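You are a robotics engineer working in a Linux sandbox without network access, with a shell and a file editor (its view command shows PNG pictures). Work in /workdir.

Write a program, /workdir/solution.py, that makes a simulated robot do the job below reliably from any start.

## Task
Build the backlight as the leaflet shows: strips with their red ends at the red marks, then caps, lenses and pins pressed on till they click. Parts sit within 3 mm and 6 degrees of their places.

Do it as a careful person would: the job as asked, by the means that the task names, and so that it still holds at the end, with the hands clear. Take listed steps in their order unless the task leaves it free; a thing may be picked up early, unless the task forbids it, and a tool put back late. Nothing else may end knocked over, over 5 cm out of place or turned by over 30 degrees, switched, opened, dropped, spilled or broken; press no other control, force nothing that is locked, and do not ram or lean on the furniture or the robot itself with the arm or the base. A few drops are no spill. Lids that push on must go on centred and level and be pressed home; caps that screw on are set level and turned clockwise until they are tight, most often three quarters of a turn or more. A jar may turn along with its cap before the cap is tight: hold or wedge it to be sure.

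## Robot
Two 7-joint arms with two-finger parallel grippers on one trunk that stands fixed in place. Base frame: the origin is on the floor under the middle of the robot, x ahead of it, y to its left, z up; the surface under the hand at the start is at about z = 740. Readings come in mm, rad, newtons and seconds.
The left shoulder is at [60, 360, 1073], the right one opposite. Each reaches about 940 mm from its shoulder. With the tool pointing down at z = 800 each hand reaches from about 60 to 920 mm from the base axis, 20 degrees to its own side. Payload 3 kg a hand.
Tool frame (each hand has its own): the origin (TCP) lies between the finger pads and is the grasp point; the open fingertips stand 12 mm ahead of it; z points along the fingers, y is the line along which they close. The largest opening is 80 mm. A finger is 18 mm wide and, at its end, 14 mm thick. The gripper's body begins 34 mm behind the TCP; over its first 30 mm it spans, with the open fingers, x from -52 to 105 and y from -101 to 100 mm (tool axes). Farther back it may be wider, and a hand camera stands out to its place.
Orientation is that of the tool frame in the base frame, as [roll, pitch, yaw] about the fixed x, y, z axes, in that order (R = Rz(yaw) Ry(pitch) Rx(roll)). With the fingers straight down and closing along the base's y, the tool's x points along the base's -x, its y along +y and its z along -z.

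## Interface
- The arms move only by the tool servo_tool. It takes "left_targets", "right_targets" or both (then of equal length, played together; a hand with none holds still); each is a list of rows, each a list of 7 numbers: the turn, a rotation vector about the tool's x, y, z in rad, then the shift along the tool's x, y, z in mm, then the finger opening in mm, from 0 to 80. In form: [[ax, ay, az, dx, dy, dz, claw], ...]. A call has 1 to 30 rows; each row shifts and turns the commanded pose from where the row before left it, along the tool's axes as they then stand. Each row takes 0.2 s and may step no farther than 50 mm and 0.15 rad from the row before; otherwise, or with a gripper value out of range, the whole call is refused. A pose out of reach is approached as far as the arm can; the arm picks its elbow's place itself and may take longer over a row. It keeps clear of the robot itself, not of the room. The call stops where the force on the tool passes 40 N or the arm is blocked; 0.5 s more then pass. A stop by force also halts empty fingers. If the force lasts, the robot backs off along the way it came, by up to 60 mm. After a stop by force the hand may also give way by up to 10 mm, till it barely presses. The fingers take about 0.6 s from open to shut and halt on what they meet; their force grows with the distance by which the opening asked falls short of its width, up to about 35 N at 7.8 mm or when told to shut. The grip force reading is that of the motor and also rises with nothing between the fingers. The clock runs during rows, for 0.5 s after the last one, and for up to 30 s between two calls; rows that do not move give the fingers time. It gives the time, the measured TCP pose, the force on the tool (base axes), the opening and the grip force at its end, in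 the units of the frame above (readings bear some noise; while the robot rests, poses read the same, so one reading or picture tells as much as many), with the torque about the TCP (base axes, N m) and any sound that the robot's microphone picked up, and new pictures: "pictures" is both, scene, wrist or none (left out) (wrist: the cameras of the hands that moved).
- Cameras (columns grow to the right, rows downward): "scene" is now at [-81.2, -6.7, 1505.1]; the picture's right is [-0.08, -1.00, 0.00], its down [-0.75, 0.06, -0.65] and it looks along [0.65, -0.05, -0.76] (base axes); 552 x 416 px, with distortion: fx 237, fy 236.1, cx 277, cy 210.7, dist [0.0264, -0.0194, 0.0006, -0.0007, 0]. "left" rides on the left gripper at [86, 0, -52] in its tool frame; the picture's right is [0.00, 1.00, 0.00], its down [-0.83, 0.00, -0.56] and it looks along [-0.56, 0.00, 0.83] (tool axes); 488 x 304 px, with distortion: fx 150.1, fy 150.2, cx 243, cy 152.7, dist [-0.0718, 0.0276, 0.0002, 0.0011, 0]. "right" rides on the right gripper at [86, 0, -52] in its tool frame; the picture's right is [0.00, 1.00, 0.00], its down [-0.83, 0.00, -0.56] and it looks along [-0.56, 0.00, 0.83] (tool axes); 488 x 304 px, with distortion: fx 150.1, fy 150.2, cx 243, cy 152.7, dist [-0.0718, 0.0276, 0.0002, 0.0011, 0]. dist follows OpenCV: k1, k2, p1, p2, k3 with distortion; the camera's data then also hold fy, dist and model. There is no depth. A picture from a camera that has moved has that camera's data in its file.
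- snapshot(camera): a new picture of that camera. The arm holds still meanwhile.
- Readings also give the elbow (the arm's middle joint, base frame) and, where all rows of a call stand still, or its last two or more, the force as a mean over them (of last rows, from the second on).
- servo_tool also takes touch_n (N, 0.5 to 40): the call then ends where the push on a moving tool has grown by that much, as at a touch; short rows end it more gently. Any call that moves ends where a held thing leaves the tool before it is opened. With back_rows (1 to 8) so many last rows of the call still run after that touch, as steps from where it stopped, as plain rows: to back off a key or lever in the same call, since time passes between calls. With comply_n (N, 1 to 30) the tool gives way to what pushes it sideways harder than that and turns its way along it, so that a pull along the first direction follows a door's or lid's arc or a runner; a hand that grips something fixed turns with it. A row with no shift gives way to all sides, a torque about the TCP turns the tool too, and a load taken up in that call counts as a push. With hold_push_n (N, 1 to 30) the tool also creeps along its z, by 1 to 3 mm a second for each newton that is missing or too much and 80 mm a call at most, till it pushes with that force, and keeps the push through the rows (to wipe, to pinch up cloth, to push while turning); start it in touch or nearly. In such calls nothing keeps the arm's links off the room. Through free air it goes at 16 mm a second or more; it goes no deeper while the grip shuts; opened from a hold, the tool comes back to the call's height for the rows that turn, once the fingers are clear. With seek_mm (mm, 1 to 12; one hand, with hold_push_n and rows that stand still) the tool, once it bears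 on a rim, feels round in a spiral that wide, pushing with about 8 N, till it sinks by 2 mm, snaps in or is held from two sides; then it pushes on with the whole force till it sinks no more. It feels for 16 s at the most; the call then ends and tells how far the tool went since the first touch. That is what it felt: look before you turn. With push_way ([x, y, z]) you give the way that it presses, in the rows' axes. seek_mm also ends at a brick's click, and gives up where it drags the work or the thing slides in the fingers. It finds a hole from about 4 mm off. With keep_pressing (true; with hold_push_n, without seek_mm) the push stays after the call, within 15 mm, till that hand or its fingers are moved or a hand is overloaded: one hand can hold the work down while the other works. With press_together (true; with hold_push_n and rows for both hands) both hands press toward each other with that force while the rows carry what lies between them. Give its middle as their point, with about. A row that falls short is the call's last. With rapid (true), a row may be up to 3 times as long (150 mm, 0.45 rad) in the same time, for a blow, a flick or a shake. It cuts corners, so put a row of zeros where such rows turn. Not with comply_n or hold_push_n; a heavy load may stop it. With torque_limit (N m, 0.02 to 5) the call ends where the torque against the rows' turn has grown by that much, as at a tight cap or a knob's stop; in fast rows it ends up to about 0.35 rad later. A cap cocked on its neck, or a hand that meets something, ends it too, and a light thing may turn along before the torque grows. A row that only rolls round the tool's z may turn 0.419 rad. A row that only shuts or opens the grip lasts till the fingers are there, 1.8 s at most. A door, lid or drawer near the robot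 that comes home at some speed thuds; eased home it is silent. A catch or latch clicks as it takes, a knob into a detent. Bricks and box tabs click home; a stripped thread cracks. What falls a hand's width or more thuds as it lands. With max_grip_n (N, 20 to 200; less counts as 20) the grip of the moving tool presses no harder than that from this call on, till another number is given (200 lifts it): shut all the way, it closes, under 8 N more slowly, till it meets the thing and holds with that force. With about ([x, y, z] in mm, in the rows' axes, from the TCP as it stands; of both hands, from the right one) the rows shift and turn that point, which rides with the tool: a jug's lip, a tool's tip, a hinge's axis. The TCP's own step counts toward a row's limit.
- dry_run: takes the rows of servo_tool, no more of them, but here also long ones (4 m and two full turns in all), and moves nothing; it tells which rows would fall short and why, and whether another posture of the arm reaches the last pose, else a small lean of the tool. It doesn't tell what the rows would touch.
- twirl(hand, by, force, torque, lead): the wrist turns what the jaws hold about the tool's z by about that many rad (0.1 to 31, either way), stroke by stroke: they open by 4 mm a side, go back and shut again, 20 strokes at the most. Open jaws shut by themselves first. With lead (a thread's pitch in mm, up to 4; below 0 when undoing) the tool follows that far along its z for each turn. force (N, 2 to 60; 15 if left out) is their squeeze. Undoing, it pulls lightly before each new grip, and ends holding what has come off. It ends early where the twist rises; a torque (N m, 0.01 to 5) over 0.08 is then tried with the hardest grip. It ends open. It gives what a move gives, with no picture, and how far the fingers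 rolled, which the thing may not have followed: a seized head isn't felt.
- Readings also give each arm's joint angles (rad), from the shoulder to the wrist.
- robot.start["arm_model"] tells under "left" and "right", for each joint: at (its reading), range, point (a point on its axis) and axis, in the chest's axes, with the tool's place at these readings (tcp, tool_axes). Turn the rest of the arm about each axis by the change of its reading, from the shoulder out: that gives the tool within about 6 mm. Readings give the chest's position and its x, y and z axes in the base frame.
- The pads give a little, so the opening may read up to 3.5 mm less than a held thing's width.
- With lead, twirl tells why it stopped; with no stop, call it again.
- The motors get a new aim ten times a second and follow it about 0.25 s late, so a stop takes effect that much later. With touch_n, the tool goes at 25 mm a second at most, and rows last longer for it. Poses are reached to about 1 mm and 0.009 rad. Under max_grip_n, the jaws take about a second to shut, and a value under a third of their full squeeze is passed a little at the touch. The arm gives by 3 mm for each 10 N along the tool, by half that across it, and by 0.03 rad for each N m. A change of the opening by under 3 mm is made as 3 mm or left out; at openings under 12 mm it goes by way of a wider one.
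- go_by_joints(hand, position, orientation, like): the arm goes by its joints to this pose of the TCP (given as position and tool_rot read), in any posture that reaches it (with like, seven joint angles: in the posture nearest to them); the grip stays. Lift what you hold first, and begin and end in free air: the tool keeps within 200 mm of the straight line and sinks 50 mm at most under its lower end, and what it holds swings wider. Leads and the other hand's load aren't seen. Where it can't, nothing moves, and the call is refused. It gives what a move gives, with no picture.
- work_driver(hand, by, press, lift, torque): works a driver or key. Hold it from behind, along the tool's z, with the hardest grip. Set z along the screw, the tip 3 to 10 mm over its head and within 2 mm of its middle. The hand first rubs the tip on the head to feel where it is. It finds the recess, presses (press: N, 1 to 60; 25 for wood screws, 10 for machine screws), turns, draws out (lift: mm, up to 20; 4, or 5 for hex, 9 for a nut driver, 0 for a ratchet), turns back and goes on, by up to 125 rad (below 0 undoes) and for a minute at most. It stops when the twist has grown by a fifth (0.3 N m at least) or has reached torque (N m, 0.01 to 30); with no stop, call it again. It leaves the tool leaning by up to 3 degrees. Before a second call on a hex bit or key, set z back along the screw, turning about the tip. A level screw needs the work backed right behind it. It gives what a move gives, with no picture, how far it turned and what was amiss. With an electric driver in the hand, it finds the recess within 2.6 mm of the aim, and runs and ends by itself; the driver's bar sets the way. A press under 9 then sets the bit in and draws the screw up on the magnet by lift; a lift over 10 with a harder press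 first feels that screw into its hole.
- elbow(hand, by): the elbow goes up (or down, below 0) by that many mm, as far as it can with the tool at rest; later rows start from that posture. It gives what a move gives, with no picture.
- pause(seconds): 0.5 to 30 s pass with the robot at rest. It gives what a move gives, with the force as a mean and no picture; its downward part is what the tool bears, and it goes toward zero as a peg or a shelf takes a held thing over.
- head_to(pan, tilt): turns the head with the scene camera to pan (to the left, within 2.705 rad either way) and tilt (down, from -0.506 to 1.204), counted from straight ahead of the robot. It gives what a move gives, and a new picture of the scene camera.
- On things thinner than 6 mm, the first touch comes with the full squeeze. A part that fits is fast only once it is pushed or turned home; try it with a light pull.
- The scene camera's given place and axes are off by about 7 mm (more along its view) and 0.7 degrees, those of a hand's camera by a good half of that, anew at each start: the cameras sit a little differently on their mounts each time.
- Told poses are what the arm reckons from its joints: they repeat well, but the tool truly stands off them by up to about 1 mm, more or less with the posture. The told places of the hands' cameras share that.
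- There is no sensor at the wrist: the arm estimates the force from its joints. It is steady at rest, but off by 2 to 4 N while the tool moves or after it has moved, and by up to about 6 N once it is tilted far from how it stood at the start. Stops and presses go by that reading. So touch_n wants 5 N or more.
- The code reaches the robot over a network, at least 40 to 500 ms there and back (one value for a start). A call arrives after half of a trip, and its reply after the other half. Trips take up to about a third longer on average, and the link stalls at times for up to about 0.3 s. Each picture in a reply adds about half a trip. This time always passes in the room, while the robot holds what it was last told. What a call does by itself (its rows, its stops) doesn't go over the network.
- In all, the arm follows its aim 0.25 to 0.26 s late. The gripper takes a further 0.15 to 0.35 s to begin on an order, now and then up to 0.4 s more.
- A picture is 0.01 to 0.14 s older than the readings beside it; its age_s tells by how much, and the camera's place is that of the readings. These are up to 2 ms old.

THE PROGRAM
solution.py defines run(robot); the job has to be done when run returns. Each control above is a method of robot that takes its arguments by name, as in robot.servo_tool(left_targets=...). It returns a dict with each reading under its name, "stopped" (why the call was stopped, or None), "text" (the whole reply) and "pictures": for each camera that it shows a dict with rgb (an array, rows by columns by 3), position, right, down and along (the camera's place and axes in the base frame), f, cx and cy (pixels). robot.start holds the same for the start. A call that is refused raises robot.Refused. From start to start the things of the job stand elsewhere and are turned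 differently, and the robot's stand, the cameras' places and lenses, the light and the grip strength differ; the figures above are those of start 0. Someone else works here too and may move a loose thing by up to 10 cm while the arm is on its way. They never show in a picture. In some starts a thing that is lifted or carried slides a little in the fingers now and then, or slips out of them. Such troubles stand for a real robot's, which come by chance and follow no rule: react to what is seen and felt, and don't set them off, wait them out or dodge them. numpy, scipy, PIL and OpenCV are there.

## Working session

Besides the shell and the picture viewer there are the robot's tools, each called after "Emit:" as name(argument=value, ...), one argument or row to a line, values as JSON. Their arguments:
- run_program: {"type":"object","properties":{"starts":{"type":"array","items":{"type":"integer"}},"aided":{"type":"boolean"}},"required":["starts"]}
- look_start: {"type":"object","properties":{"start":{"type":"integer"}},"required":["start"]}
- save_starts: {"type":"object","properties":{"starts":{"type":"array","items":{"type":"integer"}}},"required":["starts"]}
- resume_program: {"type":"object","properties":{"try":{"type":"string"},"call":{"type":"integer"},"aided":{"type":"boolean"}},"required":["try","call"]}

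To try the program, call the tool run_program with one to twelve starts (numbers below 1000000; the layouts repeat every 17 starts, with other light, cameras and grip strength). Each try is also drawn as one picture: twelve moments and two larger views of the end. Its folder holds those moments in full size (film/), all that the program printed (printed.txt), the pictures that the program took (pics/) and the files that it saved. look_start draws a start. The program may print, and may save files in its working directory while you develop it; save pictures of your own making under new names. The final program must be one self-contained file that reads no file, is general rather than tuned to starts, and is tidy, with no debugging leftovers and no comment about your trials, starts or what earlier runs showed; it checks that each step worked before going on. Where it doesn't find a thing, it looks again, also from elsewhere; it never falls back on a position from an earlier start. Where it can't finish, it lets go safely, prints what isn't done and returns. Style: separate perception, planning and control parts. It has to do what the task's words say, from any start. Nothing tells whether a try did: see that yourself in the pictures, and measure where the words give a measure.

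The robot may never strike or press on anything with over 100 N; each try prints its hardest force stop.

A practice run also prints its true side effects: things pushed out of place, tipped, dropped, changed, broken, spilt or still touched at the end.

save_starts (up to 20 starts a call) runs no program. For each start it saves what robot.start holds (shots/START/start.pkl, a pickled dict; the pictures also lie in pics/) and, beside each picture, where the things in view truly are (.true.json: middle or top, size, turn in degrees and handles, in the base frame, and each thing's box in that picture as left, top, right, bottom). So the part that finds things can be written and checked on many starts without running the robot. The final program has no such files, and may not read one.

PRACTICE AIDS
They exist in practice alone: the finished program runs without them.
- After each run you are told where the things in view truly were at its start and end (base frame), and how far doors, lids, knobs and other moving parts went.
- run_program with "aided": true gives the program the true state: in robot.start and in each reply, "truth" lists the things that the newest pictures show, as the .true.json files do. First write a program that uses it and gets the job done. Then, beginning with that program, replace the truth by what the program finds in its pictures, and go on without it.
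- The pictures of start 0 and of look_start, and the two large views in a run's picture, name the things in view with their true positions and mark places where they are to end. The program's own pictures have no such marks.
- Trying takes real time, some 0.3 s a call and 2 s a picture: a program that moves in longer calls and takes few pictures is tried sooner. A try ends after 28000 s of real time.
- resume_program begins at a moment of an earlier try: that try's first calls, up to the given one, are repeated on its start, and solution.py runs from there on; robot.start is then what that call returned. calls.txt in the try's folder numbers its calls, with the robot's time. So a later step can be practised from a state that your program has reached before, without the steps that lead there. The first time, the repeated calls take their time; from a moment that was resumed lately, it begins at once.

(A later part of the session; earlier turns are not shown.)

Emit:
run_program(
  starts=[52,53,54,55,57,58,59,61,63,64,65,67],
  aided=true,
)

```text
start 52: the program ran to its end; ended at 144 s after 38 calls; force stops 0; side effects: none; picture: runs/018_start52/film.png
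truly, at the start (base frame, mm): backlight chassis middle [501.0, -53.0, 750.0], turned 11.0 degrees; diode strip middle [673.0, -222.0, 762.0], turned 0.0 degrees; diode strip middle [673.0, -272.0, 762.0], turned 0.0 degrees; diode strip middle [673.0, -322.0, 762.0], turned 0.0 degrees; retaining cap middle [780.0, -390.0, 745.0], turned -160.0 degrees; retaining cap middle [739.0, -506.0, 745.0], turned -44.0 degrees; retaining cap middle [676.0, -381.0, 757.0], turned -91.0 degrees; retaining cap middle [551.0, -495.0, 745.0], turned 125.0 degrees; retaining cap middle [499.0, -395.0, 745.0], turned -49.0 degrees; diode lens middle [756.0, 177.0, 756.0], turned -124.0 degrees; diode lens middle [658.0, 426.0, 744.0], turned -85.0 degrees; diode lens middle [718.0, 203.0, 756.0], turned -124.0 degrees; diode lens middle [696.0, 130.0, 749.0], turned 142.0 degrees; diode lens middle [704.0, 263.0, 756.0], turned -124.0 degrees; diode lens middle [680.0, 228.0, 756.0], turned -124.0 degrees; diode lens middle [657.0, 194.0, 756.0], turned -124.0 degrees
truly, at the end (base frame, mm): backlight chassis middle [501.0, -53.0, 750.0], turned 11.0 degrees; diode strip middle [490.0, 6.0, 755.0], turned 11.0 degrees; diode strip middle [673.0, -272.0, 762.0], turned 0.0 degrees; diode strip middle [673.0, -322.0, 762.0], turned 0.0 degrees; retaining cap middle [499.0, -395.0, 745.0], turned -49.0 degrees; diode lens middle [815.0, 360.0, 744.0], turned -74.0 degrees; diode lens middle [756.0, 177.0, 756.0], turned -124.0 degrees; diode lens middle [658.0, 426.0, 744.0], turned -85.0 degrees; diode lens middle [718.0, 203.0, 756.0], turned -124.0 degrees; diode lens middle [696.0, 130.0, 749.0], turned 142.0 degrees; diode lens middle [704.0, 263.0, 756.0], turned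 -124.0 degrees; diode lens middle [680.0, 228.0, 756.0], turned -124.0 degrees; diode lens middle [657.0, 194.0, 756.0], turned -124.0 degrees; support pin middle [628.0, 234.0, 760.0], turned -124.0 degrees; cap board middle [676.0, -401.0, 746.0], turned -91.0 degrees; strip rest middle [673.0, -272.0, 749.0], turned -90.0 degrees
[38|144] Not done: strip at (0, -60), strip at (0, 0), cap at (-118, -60), cap at (135, -60), cap at (-118, 0), cap at 
[38|144] Traceback (most recent call last):
  File "solution.py", line 2690, in experiment
    try: scenario(rec,job)
         ~~~~~~~~^^^^^^^^^
  File "solution.py", line 2685, in scenario
    def scenario(rec,job): job.build()
                           ~~~~~~~~~^^
  File "solution.py", line 2134, in build
    all(self.finish_stage(kind) for kind in self.STAGES)
    ~~~^^^^^^^^^^^^^^^^^^^^^^^^^^^^^^^^^^^^^^^^^^^^^^^^^
  File "solution.py", line 2134, in <genexpr>
    all(self.finish_stage(kind) for kind in self.STAGES)
        ~~~~~~~~~~~~~~~~~^^^^^^
  File "solution.py", line 2157, in finish_stage
    if not self.persevere(lambda: self.advance(kind), lambda: len(self.scene.open_seats(kind)) < count):
           ~~~~~~~~~~~~~~^^^^^^^^^^^^^^^^^^^^^^^^^^^^^^^^^^^^^^^^^^^^^^^^^^^^^^^^^^^^^^^^^^^^^^^^^^^^^^
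  File "solution.py", line 2146, in persevere
    step()
    ~~~~^^
  File "solution.py", line 2157, in <lambda>
    if not self.persevere(lambda: self.advance(kind), lambda: len(self.scene.open_seats(kind)) < count):
                                  ~~~~~~~~~~~~^^^^^^
  File "solution.py", line 2606, in g
    r=f(self,*a,**k)
  File "solution.py", line 2176, in advance
    self.lay_strip(arm)
    ~~~~~~~~~~~~~~^^^^^
  File "solution.py", line 2606, in g
    r=f(self,*a,**k)
  File "solution.py", line 2375, in lay_strip
    self.track_chassis(view)
    ~~~~~~~~~~~~~~~~~~^^^^^^
  File "solution.py", line 2284, in track_chassis
    chassis = self.scene.track_chassis(view, 18)
  File "solution.py", line 2607, in g
    if after: after(self,r,*a,**k)
              ~~~~~^^^^^^^^^^^^^^^
TypeError: instrument.<locals>.<lambda>() takes 3 positional arguments but 4 were given

[38|144] wall 471 calls 38

start 53: the program ran to its end; ended at 156 s after 40 calls; force stops 0; side effects: none; picture: runs/018_start53/film.png
truly, at the start (base frame, mm): backlight chassis middle [694.0, -14.0, 750.0], turned 89.0 degrees; diode strip middle [673.0, -222.0, 762.0], turned 0.0 degrees; diode strip middle [673.0, -272.0, 762.0], turned 0.0 degrees; diode strip middle [673.0, -322.0, 762.0], turned 0.0 degrees; retaining cap middle [805.0, -494.0, 745.0], turned -99.0 degrees; retaining cap middle [663.0, -364.0, 757.0], turned 111.0 degrees; retaining cap middle [681.0, -462.0, 745.0], turned 157.0 degrees; retaining cap middle [622.0, -399.0, 757.0], turned -72.0 degrees; retaining cap middle [704.0, -488.0, 745.0], turned -65.0 degrees; diode lens middle [819.0, 251.0, 744.0], turned 179.0 degrees; diode lens middle [812.0, 190.0, 744.0], turned 23.0 degrees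; diode lens middle [770.0, 187.0, 744.0], turned -18.0 degrees; diode lens middle [701.0, 312.0, 756.0], turned -90.0 degrees; diode lens middle [733.0, 276.0, 756.0], turned 81.0 degrees; diode lens middle [701.0, 228.0, 756.0], turned -90.0 degrees; diode lens middle [689.0, 358.0, 744.0], turned 71.0 degrees
truly, at the end (base frame, mm): backlight chassis middle [694.0, -14.0, 750.0], turned 89.0 degrees; diode strip middle [634.0, -12.0, 755.0], turned 89.0 degrees; diode strip middle [673.0, -272.0, 762.0], turned 0.0 degrees; diode strip middle [673.0, -322.0, 762.0], turned 0.0 degrees; retaining cap middle [868.0, -377.0, 745.0], turned -68.0 degrees; retaining cap middle [805.0, -494.0, 745.0], turned -99.0 degrees; retaining cap middle [663.0, -364.0, 757.0], turned 111.0 degrees; diode lens middle [819.0, 251.0, 744.0], turned 179.0 degrees; diode lens middle [701.0, 312.0, 756.0], turned -90.0 degrees; diode lens middle [733.0, 276.0, 756.0], turned 81.0 degrees; diode lens middle [701.0, 228.0, 756.0], turned -90.0 degrees; diode lens middle [655.0, 270.0, 756.0], turned -90.0 degrees; diode lens middle [655.0, 228.0, 756.0], turned -90.0 degrees; cap board middle [662.0, -396.0, 746.0], turned -92.0 degrees; strip rest middle [673.0, -272.0, 749.0], turned -90.0 degrees; lens holder middle [678.0, 270.0, 746.0], turned -90.0 degrees
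[40|156] Not done: strip at (0, -60), strip at (0, 0), cap at (-118, -60), cap at (135, -60), cap at (-118, 0), cap at 
[40|156] Traceback (most recent call last):
  File "solution.py", line 2690, in experiment
    try: scenario(rec,job)
         ~~~~~~~~^^^^^^^^^
  File "solution.py", line 2685, in scenario
    def scenario(rec,job): job.build()
                           ~~~~~~~~~^^
  File "solution.py", line 2134, in build
    all(self.finish_stage(kind) for kind in self.STAGES)
    ~~~^^^^^^^^^^^^^^^^^^^^^^^^^^^^^^^^^^^^^^^^^^^^^^^^^
  File "solution.py", line 2134, in <genexpr>
    all(self.finish_stage(kind) for kind in self.STAGES)
        ~~~~~~~~~~~~~~~~~^^^^^^
  File "solution.py", line 2157, in finish_stage
    if not self.persevere(lambda: self.advance(kind), lambda: len(self.scene.open_seats(kind)) < count):
           ~~~~~~~~~~~~~~^^^^^^^^^^^^^^^^^^^^^^^^^^^^^^^^^^^^^^^^^^^^^^^^^^^^^^^^^^^^^^^^^^^^^^^^^^^^^^
  File "solution.py", line 2146, in persevere
    step()
    ~~~~^^
  File "solution.py", line 2157, in <lambda>
    if not self.persevere(lambda: self.advance(kind), lambda: len(self.scene.open_seats(kind)) < count):
                                  ~~~~~~~~~~~~^^^^^^
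  File "solution.py", line 2606, in g
    r=f(self,*a,**k)
  File "solution.py", line 2176, in advance
    self.lay_strip(arm)
    ~~~~~~~~~~~~~~^^^^^
  File "solution.py", line 2606, in g
    r=f(self,*a,**k)
  File "solution.py", line 2375, in lay_strip
    self.track_chassis(view)
    ~~~~~~~~~~~~~~~~~~^^^^^^
  File "solution.py", line 2284, in track_chassis
    chassis = self.scene.track_chassis(view, 18)
  File "solution.py", line 2607, in g
    if after: after(self,r,*a,**k)
              ~~~~~^^^^^^^^^^^^^^^
TypeError: instrument.<locals>.<lambda>() takes 3 positional arguments but 4 were given

[40|156] wall 509 calls 40

start 54: the program ran to its end; ended at 152 s after 38 calls; force stops 0; side effects: none; picture: runs/018_start54/film.png
truly, at the start (base frame, mm): backlight chassis middle [607.0, 89.0, 750.0], turned -87.0 degrees; diode strip middle [673.0, -122.0, 762.0], turned 0.0 degrees; diode strip middle [673.0, -172.0, 762.0], turned 0.0 degrees; diode strip middle [673.0, -222.0, 762.0], turned 0.0 degrees; retaining cap middle [866.0, -263.0, 745.0], turned 63.0 degrees; retaining cap middle [907.0, -355.0, 745.0], turned -45.0 degrees; retaining cap middle [570.0, -339.0, 757.0], turned 123.0 degrees; retaining cap middle [702.0, -288.0, 745.0], turned 49.0 degrees; retaining cap middle [523.0, -375.0, 745.0], turned 45.0 degrees; diode lens middle [800.0, 455.0, 744.0], turned 155.0 degrees; diode lens middle [747.0, 370.0, 756.0], turned -90.0 degrees; diode lens middle [781.0, 237.0, 744.0], turned 87.0 degrees; diode lens middle [691.0, 461.0, 744.0], turned 90.0 degrees; diode lens middle [701.0, 370.0, 756.0], turned -90.0 degrees; diode lens middle [701.0, 328.0, 756.0], turned -90.0 degrees; diode lens middle [522.0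, 376.0, 744.0], turned 33.0 degrees
truly, at the end (base frame, mm): backlight chassis middle [608.0, 89.0, 750.0], turned -87.0 degrees; diode strip middle [548.0, 87.0, 755.0], turned -87.0 degrees; diode strip middle [673.0, -172.0, 762.0], turned 0.0 degrees; diode strip middle [673.0, -222.0, 762.0], turned 0.0 degrees; retaining cap middle [612.0, -320.0, 757.0], turned 69.0 degrees; retaining cap middle [570.0, -339.0, 757.0], turned 123.0 degrees; retaining cap middle [523.0, -375.0, 745.0], turned 45.0 degrees; diode lens middle [800.0, 455.0, 744.0], turned 155.0 degrees; diode lens middle [747.0, 370.0, 756.0], turned -90.0 degrees; diode lens middle [781.0, 237.0, 744.0], turned 87.0 degrees; diode lens middle [701.0, 328.0, 756.0], turned -90.0 degrees; diode lens middle [522.0, 376.0, 744.0], turned 33.0 degrees; support pin middle [460.0, 218.0, 746.0], turned 11.0 degrees; cap board middle [558.0, -328.0, 746.0], turned -102.0 degrees; lens holder middle [678.0, 370.0, 746.0], turned -90.0 degrees
[38|152] Not done: strip at (0, 0), strip at (0, 60), cap at (-118, -60), cap at (135, -60), cap at (-118, 0), cap at (
[38|152] Traceback (most recent call last):
  File "solution.py", line 2690, in experiment
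    try: scenario(rec,job)
         ~~~~~~~~^^^^^^^^^
  File "solution.py", line 2685, in scenario
    def scenario(rec,job): job.build()
                           ~~~~~~~~~^^
  File "solution.py", line 2134, in build
    all(self.finish_stage(kind) for kind in self.STAGES)
    ~~~^^^^^^^^^^^^^^^^^^^^^^^^^^^^^^^^^^^^^^^^^^^^^^^^^
  File "solution.py", line 2134, in <genexpr>
    all(self.finish_stage(kind) for kind in self.STAGES)
        ~~~~~~~~~~~~~~~~~^^^^^^
  File "solution.py", line 2157, in finish_stage
    if not self.persevere(lambda: self.advance(kind), lambda: len(self.scene.open_seats(kind)) < count):
           ~~~~~~~~~~~~~~^^^^^^^^^^^^^^^^^^^^^^^^^^^^^^^^^^^^^^^^^^^^^^^^^^^^^^^^^^^^^^^^^^^^^^^^^^^^^^
  File "solution.py", line 2146, in persevere
    step()
    ~~~~^^
  File "solution.py", line 2157, in <lambda>
    if not self.persevere(lambda: self.advance(kind), lambda: len(self.scene.open_seats(kind)) < count):
                                  ~~~~~~~~~~~~^^^^^^
  File "solution.py", line 2606, in g
    r=f(self,*a,**k)
  File "solution.py", line 2176, in advance
    self.lay_strip(arm)
    ~~~~~~~~~~~~~~^^^^^
  File "solution.py", line 2606, in g
    r=f(self,*a,**k)
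  File "solution.py", line 2375, in lay_strip
    self.track_chassis(view)
    ~~~~~~~~~~~~~~~~~~^^^^^^
  File "solution.py", line 2284, in track_chassis
    chassis = self.scene.track_chassis(view, 18)
  File "solution.py", line 2607, in g
    if after: after(self,r,*a,**k)
              ~~~~~^^^^^^^^^^^^^^^
TypeError: instrument.<locals>.<lambda>() takes 3 positional arguments but 4 were given

[38|152] wall 517 calls 38

start 55: the program ran to its end; ended at 160 s after 40 calls; force stops 0; side effects: none; picture: runs/018_start55/film.png
truly, at the start (base frame, mm): backlight chassis middle [641.0, -55.0, 750.0], turned -96.0 degrees; diode strip middle [759.0, -277.0, 762.0], turned -3.0 degrees; diode strip middle [756.0, -326.0, 762.0], turned -3.0 degrees; diode strip middle [754.0, -376.0, 762.0], turned -3.0 degrees; retaining cap middle [710.0, -454.0, 757.0], turned -90.0 degrees; retaining cap middle [648.0, -458.0, 757.0], turned -77.0 degrees; retaining cap middle [598.0, -505.0, 745.0], turned -82.0 degrees; diode lens middle [849.0, 229.0, 744.0], turned 32.0 degrees; diode lens middle [803.0, 15.0, 744.0], turned -84.0 degrees; diode lens middle [731.0, 262.0, 756.0], turned 22.0 degrees; diode lens middle [751.0, 220.0, 756.0], turned -90.0 degrees; diode lens middle [751.0, 178.0, 756.0], turned -90.0 degrees; diode lens middle [655.0, 342.0, 744.0], turned 80.0 degrees; diode lens middle [705.0, 220.0, 756.0], turned -90.0 degrees; diode lens middle [688.0, 181.0, 756.0], turned 127.0 degrees; support pin middle [507.0, 190.0, 746.0], turned 108.0 degrees
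truly, at the end (base frame, mm): backlight chassis middle [641.0, -55.0, 750.0], turned -96.0 degrees; diode strip middle [581.0, -49.0, 755.0], turned -96.0 degrees; diode strip middle [756.0, -326.0, 762.0], turned -3.0 degrees; diode strip middle [754.0, -376.0, 762.0], turned -3.0 degrees; diode lens middle [803.0, 15.0, 744.0], turned -84.0 degrees; diode lens middle [731.0, 262.0, 756.0], turned 22.0 degrees; diode lens middle [751.0, 220.0, 756.0], turned -90.0 degrees; diode lens middle [751.0, 178.0, 756.0], turned -90.0 degrees; diode lens middle [705.0, 220.0, 756.0], turned -90.0 degrees; diode lens middle [688.0, 181.0, 756.0], turned 127.0 degrees; support pin middle [507.0, 190.0, 746.0], turned 108.0 degrees; support pin middle [485.0, 110.0, 746.0], turned -25.0 degrees; cap board middle [710.0, -474.0, 746.0], turned -90.0 degrees
[40|160] Not done: strip at (0, 0), strip at (0, 60), cap at (-118, -60), cap at (135, -60), cap at (-118, 0), cap at (
[40|160] Traceback (most recent call last):
  File "solution.py", line 2690, in experiment
    try: scenario(rec,job)
         ~~~~~~~~^^^^^^^^^
  File "solution.py", line 2685, in scenario
    def scenario(rec,job): job.build()
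                           ~~~~~~~~~^^
  File "solution.py", line 2134, in build
    all(self.finish_stage(kind) for kind in self.STAGES)
    ~~~^^^^^^^^^^^^^^^^^^^^^^^^^^^^^^^^^^^^^^^^^^^^^^^^^
  File "solution.py", line 2134, in <genexpr>
    all(self.finish_stage(kind) for kind in self.STAGES)
        ~~~~~~~~~~~~~~~~~^^^^^^
  File "solution.py", line 2157, in finish_stage
    if not self.persevere(lambda: self.advance(kind), lambda: len(self.scene.open_seats(kind)) < count):
           ~~~~~~~~~~~~~~^^^^^^^^^^^^^^^^^^^^^^^^^^^^^^^^^^^^^^^^^^^^^^^^^^^^^^^^^^^^^^^^^^^^^^^^^^^^^^
  File "solution.py", line 2146, in persevere
    step()
    ~~~~^^
  File "solution.py", line 2157, in <lambda>
    if not self.persevere(lambda: self.advance(kind), lambda: len(self.scene.open_seats(kind)) < count):
                                  ~~~~~~~~~~~~^^^^^^
  File "solution.py", line 2606, in g
    r=f(self,*a,**k)
  File "solution.py", line 2176, in advance
    self.lay_strip(arm)
    ~~~~~~~~~~~~~~^^^^^
  File "solution.py", line 2606, in g
    r=f(self,*a,**k)
  File "solution.py", line 2375, in lay_strip
    self.track_chassis(view)
    ~~~~~~~~~~~~~~~~~~^^^^^^
  File "solution.py", line 2284, in track_chassis
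    chassis = self.scene.track_chassis(view, 18)
  File "solution.py", line 2607, in g
    if after: after(self,r,*a,**k)
              ~~~~~^^^^^^^^^^^^^^^
TypeError: instrument.<locals>.<lambda>() takes 3 positional arguments but 4 were given

[40|160] wall 535 calls 40

start 57: the program ran to its end; ended at 149 s after 40 calls; force stops 1, the hardest at 40 N; side effects: none; picture: runs/018_start57/film.png
truly, at the start (base frame, mm): backlight chassis middle [570.0, -6.0, 750.0], turned -28.0 degrees; diode strip middle [661.0, -217.0, 762.0], turned 2.0 degrees; diode strip middle [663.0, -267.0, 762.0], turned 2.0 degrees; diode strip middle [664.0, -317.0, 762.0], turned 2.0 degrees; retaining cap middle [681.0, -411.0, 757.0], turned 95.0 degrees; retaining cap middle [640.0, -541.0, 745.0], turned -115.0 degrees; retaining cap middle [773.0, -410.0, 745.0], turned -158.0 degrees; retaining cap middle [555.0, -381.0, 745.0], turned -51.0 degrees; retaining cap middle [509.0, -473.0, 745.0], turned 121.0 degrees; diode lens middle [796.0, 302.0, 744.0], turned -43.0 degrees; diode lens middle [815.0, 237.0, 744.0], turned -47.0 degrees; diode lens middle [799.0, 369.0, 744.0], turned 139.0 degrees; diode lens middle [701.0, 270.0, 756.0], turned -90.0 degrees; diode lens middle [701.0, 228.0, 756.0], turned -90.0 degrees; diode lens middle [622.0, 404.0, 744.0], turned 61.0 degrees; diode lens middle [655.0, 270.0, 756.0], turned -90.0 degrees
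truly, at the end (base frame, mm): backlight chassis middle [570.0, -6.0, 750.0], turned -28.0 degrees; diode strip middle [598.0, 47.0, 755.0], turned -27.0 degrees; diode strip middle [663.0, -267.0, 762.0], turned 2.0 degrees; diode strip middle [664.0, -317.0, 762.0], turned 2.0 degrees; retaining cap middle [681.0, -411.0, 757.0], turned 95.0 degrees; retaining cap middle [555.0, -381.0, 745.0], turned -51.0 degrees; retaining cap middle [509.0, -473.0, 745.0], turned 121.0 degrees; diode lens middle [796.0, 302.0, 744.0], turned -43.0 degrees; diode lens middle [815.0, 237.0, 744.0], turned -47.0 degrees; diode lens middle [799.0, 369.0, 744.0], turned 139.0 degrees; diode lens middle [701.0, 270.0, 756.0], turned -90.0 degrees; diode lens middle [701.0, 228.0, 756.0], turned -90.0 degrees; diode lens middle [655.0, 270.0, 756.0], turned -90.0 degrees; diode lens middle [640.0, 215.0, 756.0], turned 2.0 degrees; cap board middle [644.0, -406.0, 746.0], turned -81.0 degrees; strip rest middle [663.0, -267.0, 749.0], turned -88.0 degrees
[40|149] Not done: strip at (0, -60), strip at (0, 0), cap at (-118, -60), cap at (135, -60), cap at (-118, 0), cap at 
[40|149] Traceback (most recent call last):
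  File "solution.py", line 2690, in experiment
    try: scenario(rec,job)
         ~~~~~~~~^^^^^^^^^
  File "solution.py", line 2685, in scenario
    def scenario(rec,job): job.build()
                           ~~~~~~~~~^^
  File "solution.py", line 2134, in build
    all(self.finish_stage(kind) for kind in self.STAGES)
    ~~~^^^^^^^^^^^^^^^^^^^^^^^^^^^^^^^^^^^^^^^^^^^^^^^^^
  File "solution.py", line 2134, in <genexpr>
    all(self.finish_stage(kind) for kind in self.STAGES)
        ~~~~~~~~~~~~~~~~~^^^^^^
  File "solution.py", line 2157, in finish_stage
    if not self.persevere(lambda: self.advance(kind), lambda: len(self.scene.open_seats(kind)) < count):
           ~~~~~~~~~~~~~~^^^^^^^^^^^^^^^^^^^^^^^^^^^^^^^^^^^^^^^^^^^^^^^^^^^^^^^^^^^^^^^^^^^^^^^^^^^^^^
  File "solution.py", line 2146, in persevere
    step()
    ~~~~^^
  File "solution.py", line 2157, in <lambda>
    if not self.persevere(lambda: self.advance(kind), lambda: len(self.scene.open_seats(kind)) < count):
                                  ~~~~~~~~~~~~^^^^^^
  File "solution.py", line 2606, in g
    r=f(self,*a,**k)
  File "solution.py", line 2176, in advance
    self.lay_strip(arm)
    ~~~~~~~~~~~~~~^^^^^
  File "solution.py", line 2606, in g
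    r=f(self,*a,**k)
  File "solution.py", line 2375, in lay_strip
    self.track_chassis(view)
    ~~~~~~~~~~~~~~~~~~^^^^^^
  File "solution.py", line 2284, in track_chassis
    chassis = self.scene.track_chassis(view, 18)
  File "solution.py", line 2607, in g
    if after: after(self,r,*a,**k)
              ~~~~~^^^^^^^^^^^^^^^
TypeError: instrument.<locals>.<lambda>() takes 3 positional arguments but 4 were given

[40|149] wall 480 calls 40

start 58: the program ran to its end; ended at 156 s after 40 calls; force stops 0; side effects: none; picture: runs/018_start58/film.png
truly, at the start (base frame, mm): backlight chassis middle [532.0, -157.0, 750.0], turned 174.0 degrees; diode strip middle [720.0, -326.0, 762.0], turned -1.0 degrees; diode strip middle [719.0, -376.0, 762.0], turned -1.0 degrees; diode strip middle [718.0, -426.0, 762.0], turned -1.0 degrees; retaining cap middle [776.0, -504.0, 745.0], turned 76.0 degrees; retaining cap middle [672.0, -480.0, 757.0], turned -92.0 degrees; diode lens middle [819.0, 230.0, 744.0], turned 129.0 degrees; diode lens middle [734.0, 216.0, 756.0], turned 18.0 degrees; diode lens middle [748.0, 15.0, 744.0], turned -62.0 degrees; diode lens middle [681.0, 293.0, 744.0], turned -52.0 degrees; diode lens middle [692.0, 196.0, 756.0], turned -92.0 degrees; diode lens middle [691.0, 154.0, 756.0], turned -92.0 degrees; diode lens middle [666.0, 247.0, 756.0], turned -168.0 degrees; diode lens middle [640.0, 210.0, 756.0], turned 156.0 degrees; diode lens middle [685.0, 93.0, 744.0], turned -4.0 degrees; support pin middle [618.0, 274.0, 748.0], turned 59.0 degrees
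truly, at the end (base frame, mm): backlight chassis middle [532.0, -157.0, 750.0], turned 174.0 degrees; diode strip middle [538.0, -97.0, 755.0], turned 174.0 degrees; diode strip middle [719.0, -376.0, 762.0], turned -1.0 degrees; diode strip middle [718.0, -426.0, 762.0], turned -1.0 degrees; retaining cap middle [672.0, -480.0, 757.0], turned -92.0 degrees; retaining cap middle [656.0, -527.0, 757.0], turned 124.0 degrees; retaining cap middle [531.0, -484.0, 745.0], turned -86.0 degrees; retaining cap middle [527.0, -570.0, 745.0], turned -66.0 degrees; diode lens middle [819.0, 230.0, 744.0], turned 129.0 degrees; diode lens middle [734.0, 216.0, 756.0], turned 18.0 degrees; diode lens middle [748.0, 15.0, 744.0], turned -62.0 degrees; diode lens middle [681.0, 293.0, 744.0], turned -52.0 degrees; diode lens middle [692.0, 196.0, 756.0], turned -92.0 degrees; diode lens middle [691.0, 154.0, 756.0], turned -92.0 degrees; diode lens middle [666.0, 247.0, 756.0], turned -168.0 degrees; diode lens middle [640.0, 210.0, 756.0], turned 156.0 degrees
[40|156] Not done: strip at (0, 0), strip at (0, 60), cap at (-118, -60), cap at (135, -60), cap at (-118, 0), cap at (
[40|156] Traceback (most recent call last):
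  File "solution.py", line 2690, in experiment
    try: scenario(rec,job)
         ~~~~~~~~^^^^^^^^^
  File "solution.py", line 2685, in scenario
    def scenario(rec,job): job.build()
                           ~~~~~~~~~^^
  File "solution.py", line 2134, in build
    all(self.finish_stage(kind) for kind in self.STAGES)
    ~~~^^^^^^^^^^^^^^^^^^^^^^^^^^^^^^^^^^^^^^^^^^^^^^^^^
  File "solution.py", line 2134, in <genexpr>
    all(self.finish_stage(kind) for kind in self.STAGES)
        ~~~~~~~~~~~~~~~~~^^^^^^
  File "solution.py", line 2157, in finish_stage
    if not self.persevere(lambda: self.advance(kind), lambda: len(self.scene.open_seats(kind)) < count):
           ~~~~~~~~~~~~~~^^^^^^^^^^^^^^^^^^^^^^^^^^^^^^^^^^^^^^^^^^^^^^^^^^^^^^^^^^^^^^^^^^^^^^^^^^^^^^
  File "solution.py", line 2146, in persevere
    step()
    ~~~~^^
  File "solution.py", line 2157, in <lambda>
    if not self.persevere(lambda: self.advance(kind), lambda: len(self.scene.open_seats(kind)) < count):
                                  ~~~~~~~~~~~~^^^^^^
  File "solution.py", line 2606, in g
    r=f(self,*a,**k)
  File "solution.py", line 2176, in advance
    self.lay_strip(arm)
    ~~~~~~~~~~~~~~^^^^^
  File "solution.py", line 2606, in g
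    r=f(self,*a,**k)
  File "solution.py", line 2375, in lay_strip
    self.track_chassis(view)
    ~~~~~~~~~~~~~~~~~~^^^^^^
  File "solution.py", line 2284, in track_chassis
    chassis = self.scene.track_chassis(view, 18)
  File "solution.py", line 2607, in g
    if after: after(self,r,*a,**k)
              ~~~~~^^^^^^^^^^^^^^^
TypeError: instrument.<locals>.<lambda>() takes 3 positional arguments but 4 were given

[40|156] wall 519 calls 40

start 59: the program ran to its end; ended at 141 s after 37 calls; force stops 0; side effects: none; picture: runs/018_start59/film.png
truly, at the start (base frame, mm): backlight chassis middle [620.0, 20.0, 750.0], turned 8.0 degrees; diode strip middle [576.0, -161.0, 762.0], turned 4.0 degrees; diode strip middle [579.0, -211.0, 762.0], turned 4.0 degrees; diode strip middle [582.0, -261.0, 762.0], turned 4.0 degrees; retaining cap middle [684.0, -421.0, 745.0], turned -143.0 degrees; retaining cap middle [596.0, -358.0, 757.0], turned -123.0 degrees; retaining cap middle [586.0, -403.0, 757.0], turned 148.0 degrees; retaining cap middle [558.0, -333.0, 757.0], turned -123.0 degrees; retaining cap middle [533.0, -484.0, 745.0], turned -155.0 degrees; diode lens middle [644.0, 436.0, 744.0], turned -24.0 degrees; diode lens middle [766.0, 267.0, 756.0], turned -87.0 degrees; diode lens middle [768.0, 225.0, 756.0], turned -87.0 degrees; diode lens middle [717.0, 306.0, 756.0], turned -87.0 degrees; diode lens middle [720.0, 264.0, 756.0], turned -87.0 degrees; diode lens middle [722.0, 222.0, 756.0], turned -87.0 degrees; diode lens middle [690.0, 399.0, 744.0], turned -40.0 degrees
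truly, at the end (base frame, mm): backlight chassis middle [621.0, 20.0, 750.0], turned 8.0 degrees; diode strip middle [613.0, 79.0, 755.0], turned 8.0 degrees; diode strip middle [579.0, -211.0, 762.0], turned 4.0 degrees; diode strip middle [582.0, -261.0, 762.0], turned 4.0 degrees; retaining cap middle [558.0, -333.0, 757.0], turned -123.0 degrees; retaining cap middle [533.0, -484.0, 745.0], turned -155.0 degrees; diode lens middle [644.0, 436.0, 744.0], turned -24.0 degrees; diode lens middle [766.0, 267.0, 756.0], turned -87.0 degrees; diode lens middle [768.0, 225.0, 756.0], turned -87.0 degrees; diode lens middle [717.0, 306.0, 756.0], turned -87.0 degrees; diode lens middle [720.0, 264.0, 756.0], turned -87.0 degrees; diode lens middle [722.0, 222.0, 756.0], turned -87.0 degrees; diode lens middle [690.0, 399.0, 744.0], turned -40.0 degrees; diode lens middle [674.0, 261.0, 756.0], turned -87.0 degrees; diode lens middle [627.0, 174.0, 744.0], turned -136.0 degrees; support pin middle [538.0, 306.0, 746.0], turned 124.0 degrees
[37|141] Not done: strip at (0, -60), strip at (0, 0), cap at (-118, -60), cap at (135, -60), cap at (-118, 0), cap at 
[37|141] Traceback (most recent call last):
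  File "solution.py", line 2690, in experiment
    try: scenario(rec,job)
         ~~~~~~~~^^^^^^^^^
  File "solution.py", line 2685, in scenario
    def scenario(rec,job): job.build()
                           ~~~~~~~~~^^
  File "solution.py", line 2134, in build
    all(self.finish_stage(kind) for kind in self.STAGES)
    ~~~^^^^^^^^^^^^^^^^^^^^^^^^^^^^^^^^^^^^^^^^^^^^^^^^^
  File "solution.py", line 2134, in <genexpr>
    all(self.finish_stage(kind) for kind in self.STAGES)
        ~~~~~~~~~~~~~~~~~^^^^^^
  File "solution.py", line 2157, in finish_stage
    if not self.persevere(lambda: self.advance(kind), lambda: len(self.scene.open_seats(kind)) < count):
           ~~~~~~~~~~~~~~^^^^^^^^^^^^^^^^^^^^^^^^^^^^^^^^^^^^^^^^^^^^^^^^^^^^^^^^^^^^^^^^^^^^^^^^^^^^^^
  File "solution.py", line 2146, in persevere
    step()
    ~~~~^^
  File "solution.py", line 2157, in <lambda>
    if not self.persevere(lambda: self.advance(kind), lambda: len(self.scene.open_seats(kind)) < count):
                                  ~~~~~~~~~~~~^^^^^^
  File "solution.py", line 2606, in g
    r=f(self,*a,**k)
  File "solution.py", line 2176, in advance
    self.lay_strip(arm)
    ~~~~~~~~~~~~~~^^^^^
  File "solution.py", line 2606, in g
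    r=f(self,*a,**k)
  File "solution.py", line 2375, in lay_strip
    self.track_chassis(view)
    ~~~~~~~~~~~~~~~~~~^^^^^^
  File "solution.py", line 2284, in track_chassis
    chassis = self.scene.track_chassis(view, 18)
  File "solution.py", line 2607, in g
    if after: after(self,r,*a,**k)
              ~~~~~^^^^^^^^^^^^^^^
TypeError: instrument.<locals>.<lambda>() takes 3 positional arguments but 4 were given

[37|141] wall 511 calls 37

start 61: the program ran to its end; ended at 161 s after 38 calls; force stops 0; side effects: none; picture: runs/018_start61/film.png
truly, at the start (base frame, mm): backlight chassis middle [654.0, 39.0, 750.0], turned -27.0 degrees; diode strip middle [694.0, -176.0, 762.0], turned -1.0 degrees; diode strip middle [693.0, -226.0, 762.0], turned -1.0 degrees; diode strip middle [691.0, -276.0, 762.0], turned -1.0 degrees; retaining cap middle [694.0, -368.0, 745.0], turned 104.0 degrees; retaining cap middle [708.0, -432.0, 745.0], turned -139.0 degrees; diode lens middle [639.0, 487.0, 744.0], turned 137.0 degrees; diode lens middle [759.0, 346.0, 756.0], turned 160.0 degrees; diode lens middle [775.0, 272.0, 756.0], turned -89.0 degrees; diode lens middle [747.0, 473.0, 744.0], turned 90.0 degrees; diode lens middle [728.0, 313.0, 756.0], turned -89.0 degrees; diode lens middle [729.0, 271.0, 756.0], turned -89.0 degrees; diode lens middle [664.0, 400.0, 744.0], turned -175.0 degrees; diode lens middle [633.0, 343.0, 756.0], turned 168.0 degrees; diode lens middle [683.0, 271.0, 756.0], turned -89.0 degrees; support pin middle [659.0, 438.0, 746.0], turned 110.0 degrees
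truly, at the end (base frame, mm): backlight chassis middle [654.0, 39.0, 750.0], turned -27.0 degrees; diode strip middle [681.0, 93.0, 755.0], turned -27.0 degrees; diode strip middle [693.0, -226.0, 762.0], turned -1.0 degrees; diode strip middle [691.0, -276.0, 762.0], turned -1.0 degrees; diode lens middle [759.0, 346.0, 756.0], turned 160.0 degrees; diode lens middle [775.0, 272.0, 756.0], turned -89.0 degrees; diode lens middle [728.0, 313.0, 756.0], turned -89.0 degrees; diode lens middle [729.0, 271.0, 756.0], turned -89.0 degrees; diode lens middle [683.0, 271.0, 756.0], turned -89.0 degrees; lens holder middle [705.0, 313.0, 746.0], turned -89.0 degrees
[38|161] Not done: strip at (0, -60), strip at (0, 0), cap at (-118, -60), cap at (135, -60), cap at (-118, 0), cap at 
[38|161] Traceback (most recent call last):
  File "solution.py", line 2690, in experiment
    try: scenario(rec,job)
         ~~~~~~~~^^^^^^^^^
  File "solution.py", line 2685, in scenario
    def scenario(rec,job): job.build()
                           ~~~~~~~~~^^
  File "solution.py", line 2134, in build
    all(self.finish_stage(kind) for kind in self.STAGES)
    ~~~^^^^^^^^^^^^^^^^^^^^^^^^^^^^^^^^^^^^^^^^^^^^^^^^^
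  File "solution.py", line 2134, in <genexpr>
    all(self.finish_stage(kind) for kind in self.STAGES)
        ~~~~~~~~~~~~~~~~~^^^^^^
  File "solution.py", line 2157, in finish_stage
    if not self.persevere(lambda: self.advance(kind), lambda: len(self.scene.open_seats(kind)) < count):
           ~~~~~~~~~~~~~~^^^^^^^^^^^^^^^^^^^^^^^^^^^^^^^^^^^^^^^^^^^^^^^^^^^^^^^^^^^^^^^^^^^^^^^^^^^^^^
  File "solution.py", line 2146, in persevere
    step()
    ~~~~^^
  File "solution.py", line 2157, in <lambda>
    if not self.persevere(lambda: self.advance(kind), lambda: len(self.scene.open_seats(kind)) < count):
                                  ~~~~~~~~~~~~^^^^^^
  File "solution.py", line 2606, in g
    r=f(self,*a,**k)
  File "solution.py", line 2176, in advance
    self.lay_strip(arm)
    ~~~~~~~~~~~~~~^^^^^
  File "solution.py", line 2606, in g
    r=f(self,*a,**k)
  File "solution.py", line 2375, in lay_strip
    self.track_chassis(view)
    ~~~~~~~~~~~~~~~~~~^^^^^^
  File "solution.py", line 2284, in track_chassis
    chassis = self.scene.track_chassis(view, 18)
  File "solution.py", line 2607, in g
    if after: after(self,r,*a,**k)
              ~~~~~^^^^^^^^^^^^^^^
TypeError: instrument.<locals>.<lambda>() takes 3 positional arguments but 4 were given

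[38|161] wall 423 calls 38

start 63: the program ran to its end; ended at 144 s after 38 calls; force stops 0; side effects: none; picture: runs/018_start63/film.png
truly, at the start (base frame, mm): backlight chassis middle [583.0, 1.0, 750.0], turned -18.0 degrees; diode strip middle [675.0, -199.0, 762.0], turned 8.0 degrees; diode strip middle [682.0, -249.0, 762.0], turned 8.0 degrees; diode strip middle [689.0, -298.0, 762.0], turned 8.0 degrees; retaining cap middle [761.0, -368.0, 757.0], turned -90.0 degrees; retaining cap middle [761.0, -408.0, 757.0], turned -90.0 degrees; retaining cap middle [491.0, -371.0, 745.0], turned -7.0 degrees; retaining cap middle [489.0, -275.0, 745.0], turned -44.0 degrees; retaining cap middle [569.0, -468.0, 745.0], turned 154.0 degrees; diode lens middle [760.0, 326.0, 756.0], turned -8.0 degrees; diode lens middle [896.0, 278.0, 744.0], turned -115.0 degrees; diode lens middle [804.0, 261.0, 744.0], turned -90.0 degrees; diode lens middle [594.0, 388.0, 744.0], turned -62.0 degrees; diode lens middle [741.0, 263.0, 756.0], turned 142.0 degrees; diode lens middle [701.0, 228.0, 756.0], turned -90.0 degrees; diode lens middle [635.0, 349.0, 744.0], turned -103.0 degrees
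truly, at the end (base frame, mm): backlight chassis middle [583.0, 0.0, 750.0], turned -18.0 degrees; diode strip middle [602.0, 57.0, 755.0], turned -18.0 degrees; diode strip middle [682.0, -249.0, 762.0], turned 8.0 degrees; diode strip middle [689.0, -298.0, 762.0], turned 8.0 degrees; retaining cap middle [491.0, -371.0, 745.0], turned -7.0 degrees; retaining cap middle [489.0, -275.0, 745.0], turned -44.0 degrees; diode lens middle [760.0, 326.0, 756.0], turned -8.0 degrees; diode lens middle [804.0, 261.0, 744.0], turned -90.0 degrees; diode lens middle [741.0, 263.0, 756.0], turned 142.0 degrees; diode lens middle [701.0, 228.0, 756.0], turned -90.0 degrees; diode lens middle [635.0, 349.0, 744.0], turned -103.0 degrees; diode lens middle [655.0, 270.0, 756.0], turned -90.0 degrees; diode lens middle [595.0, 179.0, 744.0], turned 95.0 degrees; support pin middle [511.0, 184.0, 746.0], turned -1.0 degrees; cap board middle [716.0, -388.0, 746.0], turned -90.0 degrees; lens holder middle [678.0, 270.0, 746.0], turned -90.0 degrees
[38|144] Not done: strip at (0, -60), strip at (0, 0), cap at (-118, -60), cap at (135, -60), cap at (-118, 0), cap at 
[38|144] Traceback (most recent call last):
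  File "solution.py", line 2690, in experiment
    try: scenario(rec,job)
         ~~~~~~~~^^^^^^^^^
  File "solution.py", line 2685, in scenario
    def scenario(rec,job): job.build()
                           ~~~~~~~~~^^
  File "solution.py", line 2134, in build
    all(self.finish_stage(kind) for kind in self.STAGES)
    ~~~^^^^^^^^^^^^^^^^^^^^^^^^^^^^^^^^^^^^^^^^^^^^^^^^^
  File "solution.py", line 2134, in <genexpr>
    all(self.finish_stage(kind) for kind in self.STAGES)
        ~~~~~~~~~~~~~~~~~^^^^^^
  File "solution.py", line 2157, in finish_stage
    if not self.persevere(lambda: self.advance(kind), lambda: len(self.scene.open_seats(kind)) < count):
           ~~~~~~~~~~~~~~^^^^^^^^^^^^^^^^^^^^^^^^^^^^^^^^^^^^^^^^^^^^^^^^^^^^^^^^^^^^^^^^^^^^^^^^^^^^^^
  File "solution.py", line 2146, in persevere
    step()
    ~~~~^^
  File "solution.py", line 2157, in <lambda>
    if not self.persevere(lambda: self.advance(kind), lambda: len(self.scene.open_seats(kind)) < count):
                                  ~~~~~~~~~~~~^^^^^^
  File "solution.py", line 2606, in g
    r=f(self,*a,**k)
  File "solution.py", line 2176, in advance
    self.lay_strip(arm)
    ~~~~~~~~~~~~~~^^^^^
  File "solution.py", line 2606, in g
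    r=f(self,*a,**k)
  File "solution.py", line 2375, in lay_strip
    self.track_chassis(view)
    ~~~~~~~~~~~~~~~~~~^^^^^^
  File "solution.py", line 2284, in track_chassis
    chassis = self.scene.track_chassis(view, 18)
  File "solution.py", line 2607, in g
    if after: after(self,r,*a,**k)
              ~~~~~^^^^^^^^^^^^^^^
TypeError: instrument.<locals>.<lambda>() takes 3 positional arguments but 4 were given

[38|144] wall 354 calls 38

start 64: the program ran to its end; ended at 154 s after 38 calls; force stops 0; side effects: none; picture: runs/018_start64/film.png
truly, at the start (base frame, mm): backlight chassis middle [619.0, -9.0, 750.0], turned -93.0 degrees; diode strip middle [673.0, -221.0, 762.0], turned 1.0 degrees; diode strip middle [674.0, -271.0, 762.0], turned 1.0 degrees; diode strip middle [674.0, -321.0, 762.0], turned 1.0 degrees; retaining cap middle [850.0, -342.0, 745.0], turned 48.0 degrees; retaining cap middle [690.0, -537.0, 745.0], turned 60.0 degrees; retaining cap middle [772.0, -366.0, 745.0], turned 120.0 degrees; retaining cap middle [507.0, -369.0, 745.0], turned 114.0 degrees; retaining cap middle [477.0, -415.0, 745.0], turned -33.0 degrees; diode lens middle [808.0, 371.0, 744.0], turned 24.0 degrees; diode lens middle [780.0, 173.0, 744.0], turned 18.0 degrees; diode lens middle [797.0, 213.0, 744.0], turned -106.0 degrees; diode lens middle [769.0, 428.0, 744.0], turned -131.0 degrees; diode lens middle [701.0, 270.0, 756.0], turned -90.0 degrees; diode lens middle [723.0, 176.0, 744.0], turned -95.0 degrees; diode lens middle [555.0, 249.0, 744.0], turned -135.0 degrees
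truly, at the end (base frame, mm): backlight chassis middle [619.0, -9.0, 750.0], turned -93.0 degrees; diode strip middle [560.0, -6.0, 755.0], turned -93.0 degrees; diode strip middle [674.0, -271.0, 762.0], turned 1.0 degrees; diode strip middle [674.0, -321.0, 762.0], turned 1.0 degrees; retaining cap middle [507.0, -369.0, 745.0], turned 114.0 degrees; retaining cap middle [477.0, -415.0, 745.0], turned -33.0 degrees; diode lens middle [808.0, 371.0, 744.0], turned 24.0 degrees; diode lens middle [780.0, 173.0, 744.0], turned 18.0 degrees; diode lens middle [797.0, 213.0, 744.0], turned -106.0 degrees; diode lens middle [769.0, 428.0, 744.0], turned -131.0 degrees; diode lens middle [701.0, 270.0, 756.0], turned -90.0 degrees; diode lens middle [655.0, 270.0, 756.0], turned -90.0 degrees; diode lens middle [655.0, 228.0, 756.0], turned -90.0 degrees; support pin middle [471.0, 206.0, 746.0], turned 76.0 degrees; cap board middle [668.0, -405.0, 746.0], turned -90.0 degrees; strip rest middle [674.0, -271.0, 749.0], turned -89.0 degrees
[38|154] Not done: strip at (0, 0), strip at (0, 60), cap at (-118, -60), cap at (135, -60), cap at (-118, 0), cap at (
[38|154] Traceback (most recent call last):
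  File "solution.py", line 2690, in experiment
    try: scenario(rec,job)
         ~~~~~~~~^^^^^^^^^
  File "solution.py", line 2685, in scenario
    def scenario(rec,job): job.build()
                           ~~~~~~~~~^^
  File "solution.py", line 2134, in build
    all(self.finish_stage(kind) for kind in self.STAGES)
    ~~~^^^^^^^^^^^^^^^^^^^^^^^^^^^^^^^^^^^^^^^^^^^^^^^^^
  File "solution.py", line 2134, in <genexpr>
    all(self.finish_stage(kind) for kind in self.STAGES)
        ~~~~~~~~~~~~~~~~~^^^^^^
  File "solution.py", line 2157, in finish_stage
    if not self.persevere(lambda: self.advance(kind), lambda: len(self.scene.open_seats(kind)) < count):
           ~~~~~~~~~~~~~~^^^^^^^^^^^^^^^^^^^^^^^^^^^^^^^^^^^^^^^^^^^^^^^^^^^^^^^^^^^^^^^^^^^^^^^^^^^^^^
  File "solution.py", line 2146, in persevere
    step()
    ~~~~^^
  File "solution.py", line 2157, in <lambda>
    if not self.persevere(lambda: self.advance(kind), lambda: len(self.scene.open_seats(kind)) < count):
                                  ~~~~~~~~~~~~^^^^^^
  File "solution.py", line 2606, in g
    r=f(self,*a,**k)
  File "solution.py", line 2176, in advance
    self.lay_strip(arm)
    ~~~~~~~~~~~~~~^^^^^
  File "solution.py", line 2606, in g
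    r=f(self,*a,**k)
  File "solution.py", line 2375, in lay_strip
    self.track_chassis(view)
    ~~~~~~~~~~~~~~~~~~^^^^^^
  File "solution.py", line 2284, in track_chassis
    chassis = self.scene.track_chassis(view, 18)
  File "solution.py", line 2607, in g
    if after: after(self,r,*a,**k)
              ~~~~~^^^^^^^^^^^^^^^
TypeError: instrument.<locals>.<lambda>() takes 3 positional arguments but 4 were given

[38|154] wall 531 calls 38

start 65: the program ran to its end; ended at 171 s after 41 calls; force stops 0; side effects: none; picture: runs/018_start65/film.png
truly, at the start (base frame, mm): backlight chassis middle [694.0, -2.0, 750.0], turned -170.0 degrees; diode strip middle [689.0, -201.0, 762.0], turned 0.0 degrees; diode strip middle [689.0, -251.0, 762.0], turned 0.0 degrees; diode strip middle [688.0, -301.0, 762.0], turned 0.0 degrees; retaining cap middle [504.0, -367.0, 745.0], turned -1.0 degrees; retaining cap middle [579.0, -508.0, 745.0], turned -121.0 degrees; diode lens middle [846.0, 304.0, 756.0], turned 82.0 degrees; diode lens middle [824.0, 161.0, 744.0], turned -98.0 degrees; diode lens middle [801.0, 270.0, 756.0], turned -90.0 degrees; diode lens middle [802.0, 195.0, 749.0], turned -1.0 degrees; diode lens middle [763.0, 423.0, 744.0], turned -125.0 degrees; diode lens middle [745.0, 279.0, 756.0], turned -33.0 degrees; diode lens middle [764.0, 214.0, 756.0], turned -138.0 degrees; support pin middle [631.0, 395.0, 746.0], turned 1.0 degrees; support pin middle [561.0, 227.0, 746.0], turned -27.0 degrees; strip rest middle [689.0, -251.0, 749.0], turned -90.0 degrees
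truly, at the end (base frame, mm): backlight chassis middle [694.0, -2.0, 750.0], turned -170.0 degrees; diode strip middle [684.0, 57.0, 755.0], turned -170.0 degrees; diode strip middle [689.0, -251.0, 762.0], turned 0.0 degrees; diode strip middle [688.0, -301.0, 762.0], turned 0.0 degrees; retaining cap middle [898.0, -363.0, 745.0], turned 86.0 degrees; retaining cap middle [862.0, -341.0, 745.0], turned -75.0 degrees; retaining cap middle [504.0, -367.0, 745.0], turned -1.0 degrees; diode lens middle [846.0, 304.0, 756.0], turned 82.0 degrees; diode lens middle [801.0, 270.0, 756.0], turned -90.0 degrees; diode lens middle [802.0, 195.0, 749.0], turned -1.0 degrees; diode lens middle [763.0, 423.0, 744.0], turned -125.0 degrees; diode lens middle [745.0, 279.0, 756.0], turned -33.0 degrees; diode lens middle [764.0, 214.0, 756.0], turned -138.0 degrees; support pin middle [561.0, 227.0, 746.0], turned -27.0 degrees
[41|171] Not done: strip at (0, 0), strip at (0, 60), cap at (-118, -60), cap at (135, -60), cap at (-118, 0), cap at (
[41|171] Traceback (most recent call last):
  File "solution.py", line 2690, in experiment
    try: scenario(rec,job)
         ~~~~~~~~^^^^^^^^^
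  File "solution.py", line 2685, in scenario
    def scenario(rec,job): job.build()
                           ~~~~~~~~~^^
  File "solution.py", line 2134, in build
    all(self.finish_stage(kind) for kind in self.STAGES)
    ~~~^^^^^^^^^^^^^^^^^^^^^^^^^^^^^^^^^^^^^^^^^^^^^^^^^
  File "solution.py", line 2134, in <genexpr>
    all(self.finish_stage(kind) for kind in self.STAGES)
        ~~~~~~~~~~~~~~~~~^^^^^^
  File "solution.py", line 2157, in finish_stage
    if not self.persevere(lambda: self.advance(kind), lambda: len(self.scene.open_seats(kind)) < count):
           ~~~~~~~~~~~~~~^^^^^^^^^^^^^^^^^^^^^^^^^^^^^^^^^^^^^^^^^^^^^^^^^^^^^^^^^^^^^^^^^^^^^^^^^^^^^^
  File "solution.py", line 2146, in persevere
    step()
    ~~~~^^
  File "solution.py", line 2157, in <lambda>
    if not self.persevere(lambda: self.advance(kind), lambda: len(self.scene.open_seats(kind)) < count):
                                  ~~~~~~~~~~~~^^^^^^
  File "solution.py", line 2606, in g
    r=f(self,*a,**k)
  File "solution.py", line 2176, in advance
    self.lay_strip(arm)
    ~~~~~~~~~~~~~~^^^^^
  File "solution.py", line 2606, in g
    r=f(self,*a,**k)
  File "solution.py", line 2375, in lay_strip
    self.track_chassis(view)
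    ~~~~~~~~~~~~~~~~~~^^^^^^
  File "solution.py", line 2284, in track_chassis
    chassis = self.scene.track_chassis(view, 18)
  File "solution.py", line 2607, in g
    if after: after(self,r,*a,**k)
              ~~~~~^^^^^^^^^^^^^^^
TypeError: instrument.<locals>.<lambda>() takes 3 positional arguments but 4 were given

[41|171] wall 531 calls 41

start 67: the program ran to its end; ended at 164 s after 38 calls; force stops 0; side effects: none; picture: runs/018_start67/film.png
truly, at the start (base frame, mm): backlight chassis middle [713.0, -3.0, 750.0], turned -94.0 degrees; diode strip middle [673.0, -222.0, 762.0], turned 0.0 degrees; diode strip middle [673.0, -272.0, 762.0], turned 0.0 degrees; diode strip middle [673.0, -322.0, 762.0], turned 0.0 degrees; retaining cap middle [850.0, -303.0, 745.0], turned -18.0 degrees; retaining cap middle [826.0, -455.0, 745.0], turned 34.0 degrees; retaining cap middle [644.0, -377.0, 757.0], turned -85.0 degrees; diode lens middle [676.0, 415.0, 744.0], turned -90.0 degrees; diode lens middle [859.0, 208.0, 744.0], turned -82.0 degrees; diode lens middle [821.0, 216.0, 744.0], turned -102.0 degrees; diode lens middle [741.0, 331.0, 756.0], turned -2.0 degrees; diode lens middle [701.0, 270.0, 756.0], turned -90.0 degrees; diode lens middle [699.0, 202.0, 749.0], turned 0.0 degrees; diode lens middle [607.0, 311.0, 756.0], turned 83.0 degrees; diode lens middle [655.0, 270.0, 756.0], turned -90.0 degrees; diode lens middle [655.0, 228.0, 756.0], turned -90.0 degrees
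truly, at the end (base frame, mm): backlight chassis middle [713.0, -3.0, 750.0], turned -94.0 degrees; diode strip middle [654.0, 1.0, 755.0], turned -94.0 degrees; diode strip middle [673.0, -272.0, 762.0], turned 0.0 degrees; diode strip middle [673.0, -322.0, 762.0], turned 0.0 degrees; retaining cap middle [569.0, -373.0, 745.0], turned -40.0 degrees; diode lens middle [676.0, 415.0, 744.0], turned -90.0 degrees; diode lens middle [741.0, 331.0, 756.0], turned -2.0 degrees; diode lens middle [701.0, 270.0, 756.0], turned -90.0 degrees; diode lens middle [699.0, 202.0, 749.0], turned 0.0 degrees; diode lens middle [607.0, 311.0, 756.0], turned 83.0 degrees; diode lens middle [655.0, 270.0, 756.0], turned -90.0 degrees; diode lens middle [655.0, 228.0, 756.0], turned -90.0 degrees; support pin middle [482.0, 277.0, 746.0], turned 91.0 degrees; support pin middle [488.0, 180.0, 746.0], turned 157.0 degrees; cap board middle [646.0, -397.0, 746.0], turned -85.0 degrees; strip rest middle [673.0, -272.0, 749.0], turned -90.0 degrees
[38|164] Not done: strip at (0, 0), strip at (0, 60), cap at (-118, -60), cap at (135, -60), cap at (-118, 0), cap at (
[38|164] Traceback (most recent call last):
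  File "solution.py", line 2690, in experiment
    try: scenario(rec,job)
         ~~~~~~~~^^^^^^^^^
  File "solution.py", line 2685, in scenario
    def scenario(rec,job): job.build()
                           ~~~~~~~~~^^
  File "solution.py", line 2134, in build
    all(self.finish_stage(kind) for kind in self.STAGES)
    ~~~^^^^^^^^^^^^^^^^^^^^^^^^^^^^^^^^^^^^^^^^^^^^^^^^^
  File "solution.py", line 2134, in <genexpr>
    all(self.finish_stage(kind) for kind in self.STAGES)
        ~~~~~~~~~~~~~~~~~^^^^^^
  File "solution.py", line 2157, in finish_stage
    if not self.persevere(lambda: self.advance(kind), lambda: len(self.scene.open_seats(kind)) < count):
           ~~~~~~~~~~~~~~^^^^^^^^^^^^^^^^^^^^^^^^^^^^^^^^^^^^^^^^^^^^^^^^^^^^^^^^^^^^^^^^^^^^^^^^^^^^^^
  File "solution.py", line 2146, in persevere
    step()
    ~~~~^^
  File "solution.py", line 2157, in <lambda>
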